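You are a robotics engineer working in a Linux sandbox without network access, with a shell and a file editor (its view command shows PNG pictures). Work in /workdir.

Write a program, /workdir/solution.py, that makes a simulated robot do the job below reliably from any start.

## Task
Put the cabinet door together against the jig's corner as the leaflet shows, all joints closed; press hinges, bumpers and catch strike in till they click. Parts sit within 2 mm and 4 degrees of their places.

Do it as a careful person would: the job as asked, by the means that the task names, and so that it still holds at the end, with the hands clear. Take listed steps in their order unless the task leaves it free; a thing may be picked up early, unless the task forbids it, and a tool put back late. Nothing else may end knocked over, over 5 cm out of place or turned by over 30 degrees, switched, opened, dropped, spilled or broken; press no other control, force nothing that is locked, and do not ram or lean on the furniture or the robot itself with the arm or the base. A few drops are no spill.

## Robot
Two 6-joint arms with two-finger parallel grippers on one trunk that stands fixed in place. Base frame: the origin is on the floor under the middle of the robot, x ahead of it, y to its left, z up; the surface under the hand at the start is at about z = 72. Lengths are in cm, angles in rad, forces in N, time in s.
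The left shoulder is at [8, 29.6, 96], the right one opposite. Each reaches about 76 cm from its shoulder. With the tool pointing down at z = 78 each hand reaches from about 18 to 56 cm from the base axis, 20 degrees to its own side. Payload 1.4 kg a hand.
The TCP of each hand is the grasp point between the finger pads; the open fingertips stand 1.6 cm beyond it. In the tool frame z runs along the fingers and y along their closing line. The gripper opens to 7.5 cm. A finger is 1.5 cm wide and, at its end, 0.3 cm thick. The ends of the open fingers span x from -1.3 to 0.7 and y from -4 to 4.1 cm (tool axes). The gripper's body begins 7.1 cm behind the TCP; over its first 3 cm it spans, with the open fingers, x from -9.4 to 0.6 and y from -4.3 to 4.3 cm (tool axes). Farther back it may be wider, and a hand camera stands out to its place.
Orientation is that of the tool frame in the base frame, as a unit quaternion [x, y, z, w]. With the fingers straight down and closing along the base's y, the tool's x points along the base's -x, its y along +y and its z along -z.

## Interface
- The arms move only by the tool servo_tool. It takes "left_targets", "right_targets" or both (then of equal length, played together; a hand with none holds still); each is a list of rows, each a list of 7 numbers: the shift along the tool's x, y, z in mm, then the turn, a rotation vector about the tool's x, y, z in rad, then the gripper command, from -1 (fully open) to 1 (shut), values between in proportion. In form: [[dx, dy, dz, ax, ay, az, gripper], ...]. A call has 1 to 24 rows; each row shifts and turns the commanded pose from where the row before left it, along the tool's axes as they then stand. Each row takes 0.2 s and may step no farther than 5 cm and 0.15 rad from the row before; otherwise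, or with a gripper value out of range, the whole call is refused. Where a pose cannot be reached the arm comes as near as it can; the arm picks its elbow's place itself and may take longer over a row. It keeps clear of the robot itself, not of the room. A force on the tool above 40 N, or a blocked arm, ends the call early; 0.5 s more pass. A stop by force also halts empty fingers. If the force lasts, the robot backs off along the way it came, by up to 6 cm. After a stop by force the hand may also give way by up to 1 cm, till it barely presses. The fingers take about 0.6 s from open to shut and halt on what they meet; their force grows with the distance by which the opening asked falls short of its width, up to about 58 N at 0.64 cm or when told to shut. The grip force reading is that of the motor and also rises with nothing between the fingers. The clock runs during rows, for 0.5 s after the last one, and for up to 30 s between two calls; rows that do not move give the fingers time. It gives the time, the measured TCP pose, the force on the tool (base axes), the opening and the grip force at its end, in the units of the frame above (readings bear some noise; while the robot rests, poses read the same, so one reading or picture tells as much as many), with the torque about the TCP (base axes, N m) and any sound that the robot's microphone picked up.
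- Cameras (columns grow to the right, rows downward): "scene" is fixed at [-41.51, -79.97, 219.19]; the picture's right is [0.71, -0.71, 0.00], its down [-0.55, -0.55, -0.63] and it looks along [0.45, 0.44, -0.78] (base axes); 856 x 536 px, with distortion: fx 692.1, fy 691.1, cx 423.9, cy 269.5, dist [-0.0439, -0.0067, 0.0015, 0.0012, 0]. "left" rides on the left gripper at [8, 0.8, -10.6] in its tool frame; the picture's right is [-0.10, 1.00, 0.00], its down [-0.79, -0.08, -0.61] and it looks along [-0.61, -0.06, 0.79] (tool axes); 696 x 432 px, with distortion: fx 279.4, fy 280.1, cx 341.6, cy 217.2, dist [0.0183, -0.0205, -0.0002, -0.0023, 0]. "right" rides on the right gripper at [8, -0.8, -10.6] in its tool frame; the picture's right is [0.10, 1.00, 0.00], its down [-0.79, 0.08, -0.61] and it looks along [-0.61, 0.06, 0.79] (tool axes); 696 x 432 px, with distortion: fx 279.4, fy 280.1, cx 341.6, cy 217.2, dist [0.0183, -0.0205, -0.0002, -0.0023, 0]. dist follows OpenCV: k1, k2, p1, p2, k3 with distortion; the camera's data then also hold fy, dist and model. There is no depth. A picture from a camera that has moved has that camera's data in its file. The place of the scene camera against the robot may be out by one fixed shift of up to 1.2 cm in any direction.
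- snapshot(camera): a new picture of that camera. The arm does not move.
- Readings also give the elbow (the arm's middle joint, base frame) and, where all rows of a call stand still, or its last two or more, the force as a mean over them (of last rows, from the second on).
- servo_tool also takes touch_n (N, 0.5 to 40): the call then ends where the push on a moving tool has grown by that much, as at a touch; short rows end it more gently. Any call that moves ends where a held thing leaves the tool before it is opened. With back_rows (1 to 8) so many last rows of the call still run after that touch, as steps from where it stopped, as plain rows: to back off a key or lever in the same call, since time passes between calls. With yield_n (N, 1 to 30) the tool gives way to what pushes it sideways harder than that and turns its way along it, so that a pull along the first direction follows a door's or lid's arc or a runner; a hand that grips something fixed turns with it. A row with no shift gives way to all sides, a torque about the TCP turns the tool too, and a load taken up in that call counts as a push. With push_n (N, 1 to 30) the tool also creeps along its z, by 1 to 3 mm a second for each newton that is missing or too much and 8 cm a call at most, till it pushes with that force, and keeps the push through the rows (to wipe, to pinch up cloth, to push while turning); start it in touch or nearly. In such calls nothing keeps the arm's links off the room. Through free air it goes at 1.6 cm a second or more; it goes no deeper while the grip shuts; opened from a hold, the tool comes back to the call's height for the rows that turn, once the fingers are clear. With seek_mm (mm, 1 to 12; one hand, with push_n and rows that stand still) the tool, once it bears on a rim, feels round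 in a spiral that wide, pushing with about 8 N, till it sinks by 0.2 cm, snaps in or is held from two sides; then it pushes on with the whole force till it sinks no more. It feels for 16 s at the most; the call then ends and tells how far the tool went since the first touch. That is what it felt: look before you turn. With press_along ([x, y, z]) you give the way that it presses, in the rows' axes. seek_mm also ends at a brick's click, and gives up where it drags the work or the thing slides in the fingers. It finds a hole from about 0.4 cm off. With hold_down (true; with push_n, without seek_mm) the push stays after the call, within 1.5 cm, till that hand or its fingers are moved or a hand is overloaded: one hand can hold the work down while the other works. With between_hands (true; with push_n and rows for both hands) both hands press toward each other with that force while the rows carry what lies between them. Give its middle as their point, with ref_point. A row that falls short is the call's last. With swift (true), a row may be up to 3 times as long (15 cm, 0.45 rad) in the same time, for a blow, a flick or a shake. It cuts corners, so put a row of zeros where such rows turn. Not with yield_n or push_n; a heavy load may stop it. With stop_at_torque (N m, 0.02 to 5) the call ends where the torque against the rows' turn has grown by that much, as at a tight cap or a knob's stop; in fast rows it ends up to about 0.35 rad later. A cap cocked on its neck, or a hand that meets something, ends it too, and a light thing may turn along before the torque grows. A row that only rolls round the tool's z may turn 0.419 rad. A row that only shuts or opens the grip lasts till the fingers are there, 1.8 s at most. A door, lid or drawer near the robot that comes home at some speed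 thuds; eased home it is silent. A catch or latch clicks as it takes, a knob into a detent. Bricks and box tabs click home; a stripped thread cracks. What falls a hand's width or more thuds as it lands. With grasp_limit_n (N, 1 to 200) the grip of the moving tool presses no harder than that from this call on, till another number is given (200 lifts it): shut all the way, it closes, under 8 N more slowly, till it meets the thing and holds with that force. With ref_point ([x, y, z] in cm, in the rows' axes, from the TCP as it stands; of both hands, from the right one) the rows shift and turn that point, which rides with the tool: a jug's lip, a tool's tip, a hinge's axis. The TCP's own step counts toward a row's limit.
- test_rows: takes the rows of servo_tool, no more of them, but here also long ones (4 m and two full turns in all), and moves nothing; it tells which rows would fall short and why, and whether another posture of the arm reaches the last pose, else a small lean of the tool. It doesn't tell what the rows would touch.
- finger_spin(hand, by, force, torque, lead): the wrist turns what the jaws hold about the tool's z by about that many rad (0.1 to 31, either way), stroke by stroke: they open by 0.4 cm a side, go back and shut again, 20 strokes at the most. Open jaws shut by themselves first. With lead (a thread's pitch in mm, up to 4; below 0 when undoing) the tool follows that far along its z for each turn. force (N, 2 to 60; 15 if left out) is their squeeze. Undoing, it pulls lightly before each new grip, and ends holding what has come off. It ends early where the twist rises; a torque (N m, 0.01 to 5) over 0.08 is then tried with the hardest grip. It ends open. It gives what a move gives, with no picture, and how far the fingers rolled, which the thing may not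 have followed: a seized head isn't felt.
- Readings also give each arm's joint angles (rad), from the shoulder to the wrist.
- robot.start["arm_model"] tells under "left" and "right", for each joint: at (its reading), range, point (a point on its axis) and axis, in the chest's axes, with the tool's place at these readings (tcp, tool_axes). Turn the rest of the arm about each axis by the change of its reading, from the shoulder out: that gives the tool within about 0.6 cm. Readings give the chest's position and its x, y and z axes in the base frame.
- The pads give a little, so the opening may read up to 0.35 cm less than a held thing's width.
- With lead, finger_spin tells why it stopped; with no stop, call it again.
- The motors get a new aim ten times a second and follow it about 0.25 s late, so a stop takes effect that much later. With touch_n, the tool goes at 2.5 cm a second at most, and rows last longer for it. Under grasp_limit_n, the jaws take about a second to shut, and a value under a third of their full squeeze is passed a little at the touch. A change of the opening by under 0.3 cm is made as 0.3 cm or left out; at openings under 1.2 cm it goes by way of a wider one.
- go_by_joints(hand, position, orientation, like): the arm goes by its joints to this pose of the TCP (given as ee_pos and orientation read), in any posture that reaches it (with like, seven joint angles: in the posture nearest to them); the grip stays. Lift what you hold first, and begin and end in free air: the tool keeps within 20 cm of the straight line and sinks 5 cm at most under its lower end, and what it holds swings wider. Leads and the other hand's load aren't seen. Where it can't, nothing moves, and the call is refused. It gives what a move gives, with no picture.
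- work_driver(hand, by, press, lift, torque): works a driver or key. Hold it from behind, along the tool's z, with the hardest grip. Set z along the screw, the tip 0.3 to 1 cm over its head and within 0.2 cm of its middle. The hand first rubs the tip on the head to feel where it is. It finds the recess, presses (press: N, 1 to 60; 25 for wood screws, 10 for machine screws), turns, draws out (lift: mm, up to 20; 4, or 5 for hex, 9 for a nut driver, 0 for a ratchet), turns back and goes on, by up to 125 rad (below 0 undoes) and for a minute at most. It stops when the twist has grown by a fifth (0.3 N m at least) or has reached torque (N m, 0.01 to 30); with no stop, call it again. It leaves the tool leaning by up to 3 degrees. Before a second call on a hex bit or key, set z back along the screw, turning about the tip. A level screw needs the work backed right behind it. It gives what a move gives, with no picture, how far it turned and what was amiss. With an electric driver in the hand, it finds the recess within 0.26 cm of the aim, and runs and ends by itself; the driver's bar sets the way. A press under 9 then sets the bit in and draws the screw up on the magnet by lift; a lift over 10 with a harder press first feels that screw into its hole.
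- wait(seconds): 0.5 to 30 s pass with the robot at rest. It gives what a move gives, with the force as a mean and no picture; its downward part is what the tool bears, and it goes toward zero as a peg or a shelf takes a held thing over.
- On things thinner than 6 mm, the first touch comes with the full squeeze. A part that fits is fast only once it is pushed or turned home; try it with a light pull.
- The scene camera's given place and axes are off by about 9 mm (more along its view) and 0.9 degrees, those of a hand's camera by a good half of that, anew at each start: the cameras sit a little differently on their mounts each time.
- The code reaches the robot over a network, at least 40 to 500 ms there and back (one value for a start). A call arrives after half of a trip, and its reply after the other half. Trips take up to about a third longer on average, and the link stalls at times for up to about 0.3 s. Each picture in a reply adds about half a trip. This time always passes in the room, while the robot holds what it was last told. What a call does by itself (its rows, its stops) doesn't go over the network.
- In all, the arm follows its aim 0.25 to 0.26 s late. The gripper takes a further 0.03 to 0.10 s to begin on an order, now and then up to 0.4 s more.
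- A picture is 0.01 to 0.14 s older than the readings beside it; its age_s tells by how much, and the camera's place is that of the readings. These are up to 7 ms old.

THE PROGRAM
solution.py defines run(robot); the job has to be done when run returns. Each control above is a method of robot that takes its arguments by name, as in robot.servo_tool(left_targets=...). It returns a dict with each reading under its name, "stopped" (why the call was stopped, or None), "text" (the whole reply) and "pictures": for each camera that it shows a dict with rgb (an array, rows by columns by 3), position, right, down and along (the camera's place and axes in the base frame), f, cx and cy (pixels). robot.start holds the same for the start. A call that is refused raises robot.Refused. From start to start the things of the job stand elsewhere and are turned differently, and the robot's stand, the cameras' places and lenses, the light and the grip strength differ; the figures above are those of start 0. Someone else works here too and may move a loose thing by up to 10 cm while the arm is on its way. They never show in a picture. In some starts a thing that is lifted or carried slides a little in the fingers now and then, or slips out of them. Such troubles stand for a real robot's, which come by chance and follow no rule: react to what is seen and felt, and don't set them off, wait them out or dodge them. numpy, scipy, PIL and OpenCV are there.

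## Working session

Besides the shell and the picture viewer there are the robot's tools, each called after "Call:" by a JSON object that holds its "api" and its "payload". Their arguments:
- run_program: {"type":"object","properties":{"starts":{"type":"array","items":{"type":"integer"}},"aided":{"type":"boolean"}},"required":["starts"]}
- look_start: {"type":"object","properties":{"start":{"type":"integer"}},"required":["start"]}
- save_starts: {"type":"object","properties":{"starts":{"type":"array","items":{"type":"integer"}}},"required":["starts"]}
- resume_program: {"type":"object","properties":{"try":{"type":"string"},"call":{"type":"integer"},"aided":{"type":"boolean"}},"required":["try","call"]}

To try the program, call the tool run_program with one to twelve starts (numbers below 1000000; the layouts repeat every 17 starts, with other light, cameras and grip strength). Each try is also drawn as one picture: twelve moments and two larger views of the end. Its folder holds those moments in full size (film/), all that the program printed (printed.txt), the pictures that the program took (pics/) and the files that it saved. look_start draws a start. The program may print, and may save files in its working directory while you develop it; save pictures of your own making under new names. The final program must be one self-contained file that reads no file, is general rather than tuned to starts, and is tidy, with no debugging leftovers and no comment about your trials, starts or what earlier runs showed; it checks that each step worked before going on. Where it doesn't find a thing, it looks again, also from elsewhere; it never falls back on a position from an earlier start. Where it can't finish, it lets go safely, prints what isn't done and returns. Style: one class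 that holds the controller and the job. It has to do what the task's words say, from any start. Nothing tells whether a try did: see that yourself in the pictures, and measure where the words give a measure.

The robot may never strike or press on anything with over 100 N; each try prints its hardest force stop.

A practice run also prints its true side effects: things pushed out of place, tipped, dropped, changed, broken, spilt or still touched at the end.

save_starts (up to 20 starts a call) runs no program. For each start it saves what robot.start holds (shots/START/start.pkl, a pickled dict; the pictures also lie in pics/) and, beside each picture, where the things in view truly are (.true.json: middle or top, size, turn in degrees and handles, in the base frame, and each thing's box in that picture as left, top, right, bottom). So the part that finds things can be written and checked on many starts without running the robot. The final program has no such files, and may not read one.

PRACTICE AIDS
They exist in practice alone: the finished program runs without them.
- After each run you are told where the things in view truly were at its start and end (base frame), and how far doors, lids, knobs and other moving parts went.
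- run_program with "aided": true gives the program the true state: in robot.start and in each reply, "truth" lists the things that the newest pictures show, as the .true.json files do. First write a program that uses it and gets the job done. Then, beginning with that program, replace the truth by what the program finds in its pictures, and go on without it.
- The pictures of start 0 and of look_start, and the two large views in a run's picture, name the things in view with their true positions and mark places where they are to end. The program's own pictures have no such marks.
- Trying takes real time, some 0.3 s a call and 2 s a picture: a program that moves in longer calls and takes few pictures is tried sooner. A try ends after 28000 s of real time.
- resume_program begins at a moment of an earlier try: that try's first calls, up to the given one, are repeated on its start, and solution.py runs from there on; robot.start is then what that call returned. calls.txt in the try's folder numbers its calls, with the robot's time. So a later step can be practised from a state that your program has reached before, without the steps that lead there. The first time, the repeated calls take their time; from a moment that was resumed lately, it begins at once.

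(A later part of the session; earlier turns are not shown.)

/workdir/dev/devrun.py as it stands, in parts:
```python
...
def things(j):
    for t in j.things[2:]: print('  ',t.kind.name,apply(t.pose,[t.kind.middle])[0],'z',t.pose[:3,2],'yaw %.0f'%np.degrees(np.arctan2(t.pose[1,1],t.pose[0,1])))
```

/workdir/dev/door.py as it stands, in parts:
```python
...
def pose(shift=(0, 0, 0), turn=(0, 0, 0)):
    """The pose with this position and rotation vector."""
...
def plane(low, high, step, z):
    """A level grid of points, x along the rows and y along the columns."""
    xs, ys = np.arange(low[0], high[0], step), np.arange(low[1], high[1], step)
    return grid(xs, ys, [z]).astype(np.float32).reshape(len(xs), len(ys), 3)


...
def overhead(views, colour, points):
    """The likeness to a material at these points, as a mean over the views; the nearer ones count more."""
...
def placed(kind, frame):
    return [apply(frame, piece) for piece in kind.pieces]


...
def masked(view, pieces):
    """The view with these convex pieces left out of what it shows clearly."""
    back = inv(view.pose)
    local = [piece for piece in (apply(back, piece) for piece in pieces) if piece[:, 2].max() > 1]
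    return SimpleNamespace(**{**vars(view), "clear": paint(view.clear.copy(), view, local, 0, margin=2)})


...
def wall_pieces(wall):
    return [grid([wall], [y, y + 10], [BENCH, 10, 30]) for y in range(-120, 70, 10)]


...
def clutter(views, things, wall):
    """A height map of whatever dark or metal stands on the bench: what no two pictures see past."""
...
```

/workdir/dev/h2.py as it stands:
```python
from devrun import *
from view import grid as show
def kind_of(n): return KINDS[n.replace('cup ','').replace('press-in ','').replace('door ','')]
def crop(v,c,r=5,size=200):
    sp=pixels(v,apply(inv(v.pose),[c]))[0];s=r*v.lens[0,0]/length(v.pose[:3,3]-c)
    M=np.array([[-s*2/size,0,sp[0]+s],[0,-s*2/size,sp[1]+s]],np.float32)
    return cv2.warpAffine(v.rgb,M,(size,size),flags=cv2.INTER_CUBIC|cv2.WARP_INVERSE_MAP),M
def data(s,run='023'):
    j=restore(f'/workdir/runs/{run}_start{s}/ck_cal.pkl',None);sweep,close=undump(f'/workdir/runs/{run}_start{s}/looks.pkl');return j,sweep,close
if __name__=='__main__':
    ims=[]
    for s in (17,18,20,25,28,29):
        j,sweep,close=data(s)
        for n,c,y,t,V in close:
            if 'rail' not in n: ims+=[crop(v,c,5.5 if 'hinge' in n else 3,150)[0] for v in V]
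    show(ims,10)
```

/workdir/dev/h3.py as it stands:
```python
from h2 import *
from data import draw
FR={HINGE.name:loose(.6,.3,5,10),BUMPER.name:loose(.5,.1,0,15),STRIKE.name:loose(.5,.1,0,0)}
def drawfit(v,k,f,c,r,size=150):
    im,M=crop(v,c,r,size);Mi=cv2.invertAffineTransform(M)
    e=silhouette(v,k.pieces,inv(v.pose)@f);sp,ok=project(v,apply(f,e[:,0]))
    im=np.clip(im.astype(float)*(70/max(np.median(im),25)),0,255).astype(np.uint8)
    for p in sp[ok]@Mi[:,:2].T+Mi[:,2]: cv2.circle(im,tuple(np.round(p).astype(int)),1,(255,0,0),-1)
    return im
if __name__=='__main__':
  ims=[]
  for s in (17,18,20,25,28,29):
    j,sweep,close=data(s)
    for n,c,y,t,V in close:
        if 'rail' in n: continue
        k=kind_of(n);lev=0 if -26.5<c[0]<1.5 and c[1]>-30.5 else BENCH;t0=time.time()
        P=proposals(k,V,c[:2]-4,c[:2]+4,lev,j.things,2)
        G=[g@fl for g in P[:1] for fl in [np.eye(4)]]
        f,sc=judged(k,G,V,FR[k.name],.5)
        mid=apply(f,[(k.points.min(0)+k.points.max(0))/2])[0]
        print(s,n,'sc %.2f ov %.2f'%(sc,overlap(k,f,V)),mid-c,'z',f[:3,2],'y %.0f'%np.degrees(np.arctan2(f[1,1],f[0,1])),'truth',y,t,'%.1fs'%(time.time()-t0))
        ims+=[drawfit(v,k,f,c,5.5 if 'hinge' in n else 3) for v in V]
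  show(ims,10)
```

Call:
{"api": "run_program", "payload": {"starts": [7,17,20,25]}}

```text
start 7: the program ran to its end; ended at 224 s after 157 calls; force stops 0; side effects: none; picture: runs/025_start7/film.png
truly, at the start (base frame, cm): hinge stile middle [40.6, 30.8, 72.9], turned -1.0 degrees; catch stile middle [37.5, 21.2, 72.9], turned -179.0 degrees; door rail middle [30.2, 39.6, 72.9], turned -101.0 degrees; door rail middle [54.0, 41.6, 72.9], turned -90.0 degrees; door plank middle [34.0, -21.6, 73.2], turned 4.0 degrees; door plank middle [35.8, -28.9, 73.2], turned 4.0 degrees; door plank middle [33.3, -36.6, 73.2], turned -4.0 degrees; cup hinge middle [52.1, -35.3, 73.1], turned 18.0 degrees; cup hinge middle [59.2, -45.1, 73.1], turned 178.0 degrees; press-in bumper middle [38.7, -44.2, 72.7], turned -24.0 degrees; catch strike middle [51.4, -28.1, 72.9], turned -115.0 degrees; press-in bumper middle [65.3, -31.5, 72.7], turned -179.0 degrees; leg socket middle [32.5, -58.5, 74.0], turned -97.0 degrees; leg socket middle [41.5, -58.5, 74.0], turned -82.0 degrees; leg socket middle [32.5, -67.5, 74.0], turned -85.0 degrees; leg socket middle [41.5, -67.5, 74.0], turned -93.0 degrees
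truly, at the end (base frame, cm): hinge stile middle [40.6, 30.8, 72.9], turned -1.0 degrees; catch stile middle [37.5, 21.2, 72.9], turned -179.0 degrees; door rail middle [30.2, 39.6, 72.9], turned -101.0 degrees; door rail middle [54.0, 41.6, 72.9], turned -90.0 degrees; door plank middle [34.0, -21.6, 73.2], turned 4.0 degrees; door plank middle [35.8, -28.9, 73.2], turned 4.0 degrees; door plank middle [33.3, -36.6, 73.2], turned -4.0 degrees; cup hinge middle [52.1, -35.3, 73.1], turned 18.0 degrees; cup hinge middle [59.2, -45.1, 73.1], turned 178.0 degrees; press-in bumper middle [38.7, -44.2, 72.7], turned -24.0 degrees; catch strike middle [51.4, -28.1, 72.9], turned -115.0 degrees; press-in bumper middle [65.3, -31.5, 72.7], turned -179.0 degrees; cabinet leg middle [50.2, -49.8, 75.7], turned -90.0 degrees; cabinet leg middle [50.2, -56.2, 75.7], turned -90.0 degrees; door leaflet middle [63.4, 2.5, 85.3], turned -90.0 degrees; cabinet leg middle [50.2, -62.6, 75.7], turned -90.0 degrees
[4] restless [0.1]
[5] restless [0.11]
[6] restless [0.11]
[8] restless [0.11]
[9] restless [0.09]
[10] restless [0.09]
[11] restless [0.09]
[12] restless [0.08]
[15] restless [0.1]
[16] restless [0.1]
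[17] restless [0.1]
[18] restless [0.1]
[20] restless [0.07]
[21] restless [0.07]
[22] restless [0.08]
[23] restless [0.08]
[37] restless [0.09]
[38] restless [0.1]
[39] restless [0.1]
[40] restless [0.09]
[55] restless [0.08]
[56] restless [0.08]
[57] restless [0.08]
[59] restless [0.07]
[63] restless [0.13]
[64] restless [0.13]
[66] restless [0.14]
[67] restless [0.13]
[68] restless [0.07]
[69] restless [0.07]
[78] restless [0.18]
[79] restless [0.18]
[80] restless [0.18]
[82] restless [0.18]
[88] restless [0.09]
[89] restless [0.09]
[90] restless [0.09]
[91] restless [0.09]
[125] restless [0.17]
[126] restless [0.17]
[127] restless [0.18]
[128] restless [0.18]
[133] restless [0.18]
[134] restless [0.18]
[135] restless [0.18]
[136] restless [0.18]
[142] restless [0.27]
[143] restless [0.27]
[144] restless [0.27]
[145] restless [0.27]
[170] find hinge 0.94 [  7.54 -61.51   1.19] [ 0.06  0.95 -0.3 ]
[170] find hinge 0.86 [ -0.41 -46.64   1.39] [ 0.31 -0.9  -0.29]
[170] find bumper 0.5 [-13.23 -57.99   0.41] [ 0. -0. -1.]
[196]  close 0.68 [-12.76 -58.15   0.03] [-0.9   0.43  0.  ]
[196] find bumper 0.42 [ 13.77 -45.3    0.42] [ 0.  0. -1.]
[218]  close 0.63 [ 13.51 -45.33  -0.04] [1.   0.02 0.  ]
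[218] find catch strike 0.99 [ -0.25 -41.95   0.31] [0. 0. 1.]
survey 347.2045350074768
CHECKPOINT cal call 157 t 224.0
hinge   stile [-0.33 -0.13  0.05]; catch   stile [-0.42 -0.15  0.05]; rail rail [-0.2  -0.18  0.05]; rail rail [-0.43 -0.16  0.05]; plank plank [-0.38 -0.    0.21]; plank plank [-0.34 -0.05  0.12]; plank plank [-0.34 -0.04  0.14]; hinge hinge [-0.15  0.01 -0.11]; hinge hinge [-0.31  0.08  0.1 ]; bumper bumper [-0.2  -0.05 -0.07]; bumper bumper [-0.34  0.02 -0.14]; catch  strike [-0.3  -0.    0.11];

start 17: the program ran to its end; ended at 444 s after 372 calls; force stops 0; side effects: none; picture: runs/025_start17/film.png
truly, at the start (base frame, cm): hinge stile middle [38.8, 39.3, 72.9], turned 3.0 degrees; catch stile middle [31.5, 28.3, 72.9], turned 0.0 degrees; door rail middle [28.1, 50.5, 72.9], turned -85.0 degrees; door rail middle [45.5, 49.9, 72.9], turned -103.0 degrees; door plank middle [28.6, -12.9, 73.2], turned -4.0 degrees; door plank middle [30.5, -19.7, 73.2], turned 0.0 degrees; door plank middle [31.7, -27.5, 73.2], turned 4.0 degrees; cup hinge middle [29.9, -36.6, 73.1], turned -143.0 degrees; cup hinge middle [61.8, -20.2, 73.1], turned 139.0 degrees; press-in bumper middle [47.2, -26.2, 72.7], turned 37.0 degrees; catch strike middle [50.4, -36.7, 72.9], turned -87.0 degrees; press-in bumper middle [46.3, -13.2, 72.7], turned 46.0 degrees; cabinet leg middle [45.2, -46.2, 75.7], turned -90.0 degrees; leg socket middle [36.5, -48.5, 74.0], turned -82.0 degrees; cabinet leg middle [45.2, -39.8, 75.7], turned -90.0 degrees; cabinet leg middle [45.2, -52.6, 75.7], turned -90.0 degrees
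truly, at the end (base frame, cm): hinge stile middle [38.8, 39.3, 72.9], turned 3.0 degrees; catch stile middle [31.5, 28.3, 72.9], turned 0.0 degrees; door rail middle [28.1, 50.5, 72.9], turned -85.0 degrees; door rail middle [45.5, 49.9, 72.9], turned -103.0 degrees; door plank middle [28.6, -12.9, 73.2], turned -4.0 degrees; door plank middle [30.5, -19.7, 73.2], turned 0.0 degrees; door plank middle [31.7, -27.5, 73.2], turned 4.0 degrees; cup hinge middle [29.9, -36.6, 73.1], turned -143.0 degrees; cup hinge middle [61.8, -20.2, 73.1], turned 139.0 degrees; press-in bumper middle [47.2, -26.2, 72.7], turned 37.0 degrees; catch strike middle [50.4, -36.7, 72.9], turned -87.0 degrees; press-in bumper middle [46.3, -13.2, 72.7], turned 46.0 degrees; door leaflet middle [58.4, 12.5, 85.3], turned -90.0 degrees; cabinet leg middle [45.2, -39.8, 75.7], turned -90.0 degrees; cabinet leg middle [45.2, -46.2, 75.7], turned -90.0 degrees; leg socket middle [36.5, -48.5, 74.0], turned -82.0 degrees
[18.98  7.02  0.55] [-0.08 -0.    1.  ]
[262] find hinge 0.38 [ 15.86 -31.79   1.25] [ 0.24  0.94 -0.23]
[276] restless [0.1]
[277] restless [0.11]
[278] restless [0.11]
[279] restless [0.11]
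[285] restless [0.07]
[286] restless [0.09]
[288] restless [0.1]
[289] restless [0.08]
[290]  close 0.56 [ 16.82 -30.85   0.56] [0.03 0.05 1.  ]
[290] find hinge 0.35 [16.82  4.27  1.36] [ 0.39 -0.88 -0.26]
[307] restless [0.27]
[308] restless [0.27]
[309] restless [0.27]
[310] restless [0.27]
[319] restless [0.21]
[320] restless [0.21]
[321] restless [0.21]
[322] restless [0.21]
[324]  close 0.32 [19.16  1.21  0.66] [-0.    0.07  1.  ]
[324] find hinge 0.06 [-23.85 -52.26   2.9 ] [ 0.1  -0.96 -0.26]
[330] restless [0.33]
[331] restless [0.33]
[332] restless [0.33]
[334] restless [0.32]
[338] restless [0.28]
[339] restless [0.28]
[340] restless [0.28]
[341] restless [0.28]
[346] restless [0.2]
[347] restless [0.22]
[348] restless [0.22]
[350] restless [0.22]
[354] restless [0.12]
[355] restless [0.13]
[356] restless [0.16]
[358] restless [0.15]
[372] restless [0.12]
[374] restless [0.12]
[375] restless [0.13]
[376] restless [0.13]
[380] restless [0.13]
[381] restless [0.13]
[382] restless [0.13]
[383] restless [0.11]
[387] restless [0.11]
[388] restless [0.11]
[389] restless [0.11]
[390] restless [0.11]
[392] find hinge 0.77 [ 13.48 -46.04   1.26] [ 0.63  0.73 -0.26]
[392] find bumper 0.57 [  0.76 -49.96  -0.17] [-0.76 -0.65  0.  ]
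[403] restless [0.09]
[404] restless [0.1]
[406] restless [0.1]
[407] restless [0.1]
[412] restless [0.11]
[413] restless [0.1]
[414] restless [0.09]
[415] restless [0.1]
[416]  close 0.64 [  0.71 -50.03  -0.07] [-0.76 -0.65  0.  ]
[416] find bumper 0.55 [ -0.29 -36.96   0.02] [-0.61 -0.8   0.  ]
[423] restless [0.14]
[424] restless [0.13]
[426] restless [0.13]
[427] restless [0.13]
[431] restless [0.12]
[432] restless [0.12]
[434] restless [0.11]
[435] restless [0.11]
[436]  close 0.69 [ -0.22 -37.05  -0.06] [-0.72 -0.69  0.  ]
[436] find catch strike 1.07 [  3.89 -60.61   0.32] [0. 0. 1.]
survey 923.886637210846
CHECKPOINT cal call 372 t 443.8
hinge   stile [-0.34 -0.2   0.05]; catch   stile [-0.35 -0.09  0.05]; rail rail [-0.3  -0.22  0.05]; rail rail [-0.46 -0.26  0.05]; plank plank [-0.3  -0.04 -0.17]; plank plank [-0.33 -0.08 -0.06]; plank plank [-0.32 -0.04 -0.  ]; hinge hinge [-0.38 -0.01  0.44]; hinge hinge [-0.27 -0.02  0.04]; bumper bumper [-0.21 -0.04 -0.17]; bumper bumper [-0.25 -0.07 -0.16]; catch  strike [-0.16 -0.06  0.12];

start 20: the program ran to its end; ended at 565 s after 309 calls; force stops 0; side effects: none; picture: runs/025_start20/film.png
truly, at the start (base frame, cm): hinge stile middle [52.5, 35.6, 72.9], turned 2.0 degrees; catch stile middle [47.9, 26.5, 72.9], turned 3.0 degrees; door rail middle [43.9, 45.6, 72.9], turned -95.0 degrees; door rail middle [63.2, 44.6, 72.9], turned -104.0 degrees; door plank middle [52.4, -17.3, 73.2], turned -4.0 degrees; door plank middle [47.7, -24.5, 73.2], turned 1.0 degrees; door plank middle [44.1, -31.8, 73.2], turned -1.0 degrees; cup hinge middle [75.8, -37.7, 73.1], turned -41.0 degrees; cup hinge middle [50.2, -40.2, 73.1], turned -87.0 degrees; press-in bumper middle [47.6,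 -3.1, 73.3], turned 150.0 degrees; catch strike middle [74.0, -23.3, 72.9], turned -67.0 degrees; press-in bumper middle [59.4, -35.9, 72.7], turned 161.0 degrees; leg socket middle [42.5, -53.5, 74.0], turned -97.0 degrees; leg socket middle [42.5, -62.5, 74.0], turned -85.0 degrees; leg socket middle [51.5, -53.5, 74.0], turned -82.0 degrees; cabinet leg middle [60.2, -44.8, 75.7], turned -90.0 degrees
truly, at the end (base frame, cm): hinge stile middle [52.5, 35.6, 72.9], turned 2.0 degrees; catch stile middle [47.9, 26.5, 72.9], turned 3.0 degrees; door rail middle [43.9, 45.6, 72.9], turned -95.0 degrees; door rail middle [63.2, 44.6, 72.9], turned -104.0 degrees; door plank middle [52.4, -17.3, 73.2], turned -4.0 degrees; door plank middle [47.7, -24.5, 73.2], turned 1.0 degrees; door plank middle [44.1, -31.8, 73.2], turned -1.0 degrees; cup hinge middle [75.8, -37.7, 73.1], turned -41.0 degrees; cup hinge middle [50.2, -40.2, 73.1], turned -87.0 degrees; press-in bumper middle [47.6, -3.1, 73.3], turned 150.0 degrees; catch strike middle [74.0, -23.3, 72.9], turned -67.0 degrees; press-in bumper middle [59.4, -35.9, 72.7], turned 161.0 degrees; cabinet leg middle [60.2, -44.8, 75.7], turned -90.0 degrees; cabinet leg middle [60.2, -51.2, 75.7], turned -90.0 degrees; leg socket middle [51.5, -53.5, 74.0], turned -82.0 degrees; cabinet leg middle [60.2, -57.6, 75.7], turned -90.0 degrees
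ss [0.07]
[268] find hinge 0.82 [ 16.51 -54.45   0.76] [-0.66 -0.72 -0.23]
[268] find hinge 0.52 [ -1.19 -63.82   0.64] [ 0.02 -0.03  1.  ]
[294]  close 0.52 [ -1.29 -63.39   0.64] [ 0.03 -0.02  1.  ]
[294] find hinge 0.43 [ 16.64 -30.76   0.12] [-0.11 -0.1   0.99]
[307] restless [0.07]
[326] restless [0.13]
[328] restless [0.12]
[330] restless [0.1]
[332] restless [0.11]
[335]  close 0.29 [ 17.53 -30.91   0.38] [-0.01  0.04  1.  ]
[335] find hinge 0.35 [15.33  7.95  0.85] [ 0.45 -0.86 -0.23]
[352] restless [0.2]
[354] restless [0.2]
[357] restless [0.2]
[359] restless [0.19]
[365] restless [0.19]
[367] restless [0.19]
[369] restless [0.19]
[372] restless [0.18]
[374]  close 0.4 [16.2   8.82  1.51] [-0.02 -0.95 -0.31]
[374] find hinge 0.34 [ 16.07 -25.65   1.61] [ 0.67  0.68 -0.31]
[380] restless [0.2]
[382] restless [0.2]
[384] restless [0.21]
[387] restless [0.2]
[407] restless [0.08]
[410] restless [0.08]
[412] restless [0.08]
[414] restless [0.09]
[416]  close 0.0 [ 12.37 -29.32  24.74] [0. 0. 1.]
[432] restless [0.13]
[434] restless [0.14]
[436] restless [0.14]
[438] restless [0.13]
[444] restless [0.18]
[447] restless [0.17]
[449] restless [0.19]
[451] restless [0.18]
[457] restless [0.21]
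[460] restless [0.2]
[462] restless [0.2]
[464] restless [0.19]
[485] restless [0.08]
[487] restless [0.08]
[489] restless [0.08]
[491] restless [0.08]
[500] restless [0.08]
[502] restless [0.08]
[504] restless [0.09]
[506] restless [0.09]
[511] restless [0.09]
[514] restless [0.09]
[516] restless [0.09]
[518] restless [0.09]
[520] find hinge 0.91 [ -8.93 -58.93   1.48] [-0.96 -0.06 -0.26]
[520] find bumper 0.94 [-14.12 -22.08   0.79] [ 0.84 -0.54  0.  ]
[520] find bumper 0.54 [ -2.31 -54.56  -0.03] [ 0.94 -0.34  0.  ]
[537] restless [0.09]
[540] restless [0.09]
[542] restless [0.09]
[544] restless [0.09]
[550] restless [0.11]
[552] restless [0.12]
[554] restless [0.11]
[557] restless [0.11]
[559]  close 0.67 [ -2.24 -54.6    0.18] [ 0.93 -0.37  0.  ]
[559] find catch strike 0.94 [ 12.51 -41.98   0.22] [0. 0. 1.]
survey 1055.1288559436798
CHECKPOINT cal call 309 t 565.0
hinge   stile [-0.17 -0.17  0.05]; catch   stile [-0.2  -0.16  0.05]; rail rail [-0.08 -0.18  0.05]; rail rail [-0.42 -0.31  0.05]; plank plank [-0.49 -0.12  0.3 ]; plank plank [-0.49 -0.14  0.04]; plank plank [-0.5  -0.17  0.19]; hinge hinge [ 0.28  0.17 -0.36]; hinge hinge [-0.38 -0.03  0.27]; bumper bumper [-0.28 -0.18  0.09]; bumper bumper [-0.2   0.11  0.08]; catch  strike [-0.14  0.17  0.02];

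start 25: the program ran to its end; ended at 432 s after 269 calls; force stops 0; side effects: none; picture: runs/025_start25/film.png
truly, at the start (base frame, cm): hinge stile middle [42.2, 44.6, 72.9], turned 0.0 degrees; catch stile middle [36.5, 36.5, 72.9], turned -176.0 degrees; door rail middle [34.2, 54.7, 72.9], turned -93.0 degrees; door rail middle [50.2, 53.4, 72.9], turned -99.0 degrees; door plank middle [35.4, -7.4, 73.2], turned 7.0 degrees; door plank middle [36.2, -15.8, 73.2], turned 2.0 degrees; door plank middle [33.9, -24.5, 73.2], turned 1.0 degrees; cup hinge middle [28.9, -33.0, 73.1], turned 158.0 degrees; cup hinge middle [63.0, -22.5, 73.7], turned -109.0 degrees; press-in bumper middle [50.4, -17.3, 72.7], turned -133.0 degrees; catch strike middle [43.3, 12.2, 73.5], turned 124.0 degrees; press-in bumper middle [64.2, -12.1, 72.7], turned 43.0 degrees; leg socket middle [41.5, -43.5, 74.0], turned -82.0 degrees; leg socket middle [32.5, -43.5, 74.0], turned -97.0 degrees; cabinet leg middle [50.2, -41.2, 75.7], turned -90.0 degrees; cabinet leg middle [50.2, -47.6, 75.7], turned -90.0 degrees
truly, at the end (base frame, cm): hinge stile middle [42.2, 44.6, 72.9], turned 0.0 degrees; catch stile middle [36.5, 36.5, 72.9], turned -176.0 degrees; door rail middle [34.2, 54.7, 72.9], turned -93.0 degrees; door rail middle [50.2, 53.4, 72.9], turned -99.0 degrees; door plank middle [35.4, -7.4, 73.2], turned 7.0 degrees; door plank middle [36.2, -15.8, 73.2], turned 2.0 degrees; door plank middle [33.9, -24.5, 73.2], turned 1.0 degrees; cup hinge middle [28.9, -33.0, 73.1], turned 158.0 degrees; cup hinge middle [63.0, -22.5, 73.7], turned -109.0 degrees; press-in bumper middle [50.4, -17.3, 72.7], turned -133.0 degrees; catch strike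 middle [43.3, 12.2, 73.5], turned 124.0 degrees; press-in bumper middle [64.2, -12.1, 72.7], turned 43.0 degrees; cabinet leg middle [50.2, -34.8, 75.7], turned -90.0 degrees; cabinet leg middle [50.2, -41.2, 75.7], turned -90.0 degrees; door leaflet middle [63.4, 16.8, 85.3], turned -90.0 degrees; cabinet leg middle [50.2, -47.6, 75.7], turned -90.0 degrees
  -31.96   1.39] [ 0.58  0.75 -0.31]
[219]  close 0.14 [ 18.33 -33.43   1.16] [-0.95  0.18 -0.26]
[219] find hinge 0.44 [6.52 8.02 0.85] [ 0.07 -0.02  1.  ]
[236] restless [0.19]
[238] restless [0.19]
[239] restless [0.2]
[241] restless [0.19]
[246] restless [0.13]
[248] restless [0.13]
[249] restless [0.13]
[251] restless [0.13]
[253]  close 0.49 [7.72 7.31 0.68] [-0.01  0.06  1.  ]
[253] find hinge 0.44 [16.24  7.58  0.94] [ 0.38 -0.89 -0.27]
[264] restless [0.14]
[266] restless [0.14]
[268] restless [0.15]
[269] restless [0.15]
[272] restless [0.13]
[274] restless [0.13]
[276] restless [0.14]
[278] restless [0.15]
[279]  close 0.31 [14.61  9.93  1.31] [ 0.9   0.24 -0.36]
[279] find hinge 0.41 [16.41  7.95  1.28] [-0.01 -0.96 -0.27]
[282] restless [0.11]
[283] restless [0.13]
[285] restless [0.12]
[287] restless [0.13]
[294] restless [0.16]
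[295] restless [0.16]
[297] restless [0.17]
[299] restless [0.15]
[300]  close 0.36 [14.37 10.06  0.76] [ 0.95  0.2  -0.25]
[306] restless [0.18]
[308] restless [0.17]
[309] restless [0.18]
[311] restless [0.18]
[316] restless [0.19]
[318] restless [0.19]
[320] restless [0.18]
[321] restless [0.18]
[327] restless [0.15]
[329] restless [0.15]
[330] restless [0.14]
[332] restless [0.14]
[338] restless [0.12]
[339] restless [0.13]
[341] restless [0.13]
[343] restless [0.13]
[366] find hinge 0.84 [ 14.09 -52.29   1.14] [-0.92  0.35 -0.16]
[366] find bumper 0.5 [ -2.58 -63.64   0.2 ] [0.38 0.93 0.  ]
[382] restless [0.08]
[384] restless [0.09]
[386] restless [0.08]
[388] restless [0.09]
[389]  close 0.51 [ -2.46 -63.46   0.17] [ 0.09 -1.    0.  ]
[389] find bumper 0.46 [ -1.44 -46.44   0.09] [0.62 0.78 0.  ]
[397]  close 0.78 [ -1.44 -46.21   0.05] [0.74 0.68 0.  ]
[397] find bumper 0.5 [ -2.58 -63.64   0.2 ] [0.38 0.93 0.  ]
[407]  close 0.38 [ -1.91 -64.32   0.04] [ 0.76 -0.65  0.  ]
[407] find bumper 0.42 [ 12.53 -40.97  -0.03] [-0.68 -0.74  0.  ]
[425]  close 0.67 [ 12.83 -40.9    0.06] [-0.77 -0.63  0.  ]
[425] find catch strike 1.04 [ -8.41 -16.76   0.9 ] [0. 0. 1.]
survey 898.5284342765808
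CHECKPOINT cal call 269 t 431.4
hinge   stile [-0.35 -0.2   0.05]; catch   stile [-0.31 -0.21  0.05]; rail rail [-0.29 -0.22  0.05]; rail rail [-0.5  -0.28  0.05]; plank plank [-0.43 -0.06  0.11]; plank plank [-0.41 -0.05  0.06]; plank plank [-0.37 -0.03  0.08]; hinge hinge [-0.45 -0.03  0.5 ]; hinge hinge [-0.06 -0.01 -0.4 ]; bumper bumper [-0.41  0.   -0.05]; bumper bumper [-0.09 -0.02 -0.04]; catch  strike [-0.36 -0.11  0.1 ];
```

```bash
cd /workdir/dev; cat > h7.py <<'E'
from h3 import *
ims=[]
for s in (20,25):
    j,sweep,close=data(s);wall=MAP_LOW[0]+CELL*np.argmax(j.clutter[:,5]>50);j.wall=wall
    V=j.right.views+j.left.views+sweep
    white=[p for th in j.things if th.kind.colour==WHITE for p in placed(th.kind,th.pose)]+wall_pieces(wall)
    PL=[masked(v,white) for v in V]
    m=overhead(PL,METAL,plane([-30,-70],[24,35],.15,.6))
    ims.append((255*m[::-1,::-1]).astype(np.uint8));print(wall,j.things[1].pose[:3,3])
    v=PL[-4];im=v.rgb.copy();im[v.clear==0]//=2;im[v.clear==0,0]+=100;ims.append(im[::-1,::-1])
show(ims,2)
E
python h7.py
```

```text
21.0 [  2.137 -11.624  -0.6  ]
21.0 [  2.517 -11.292  -0.6  ]
```

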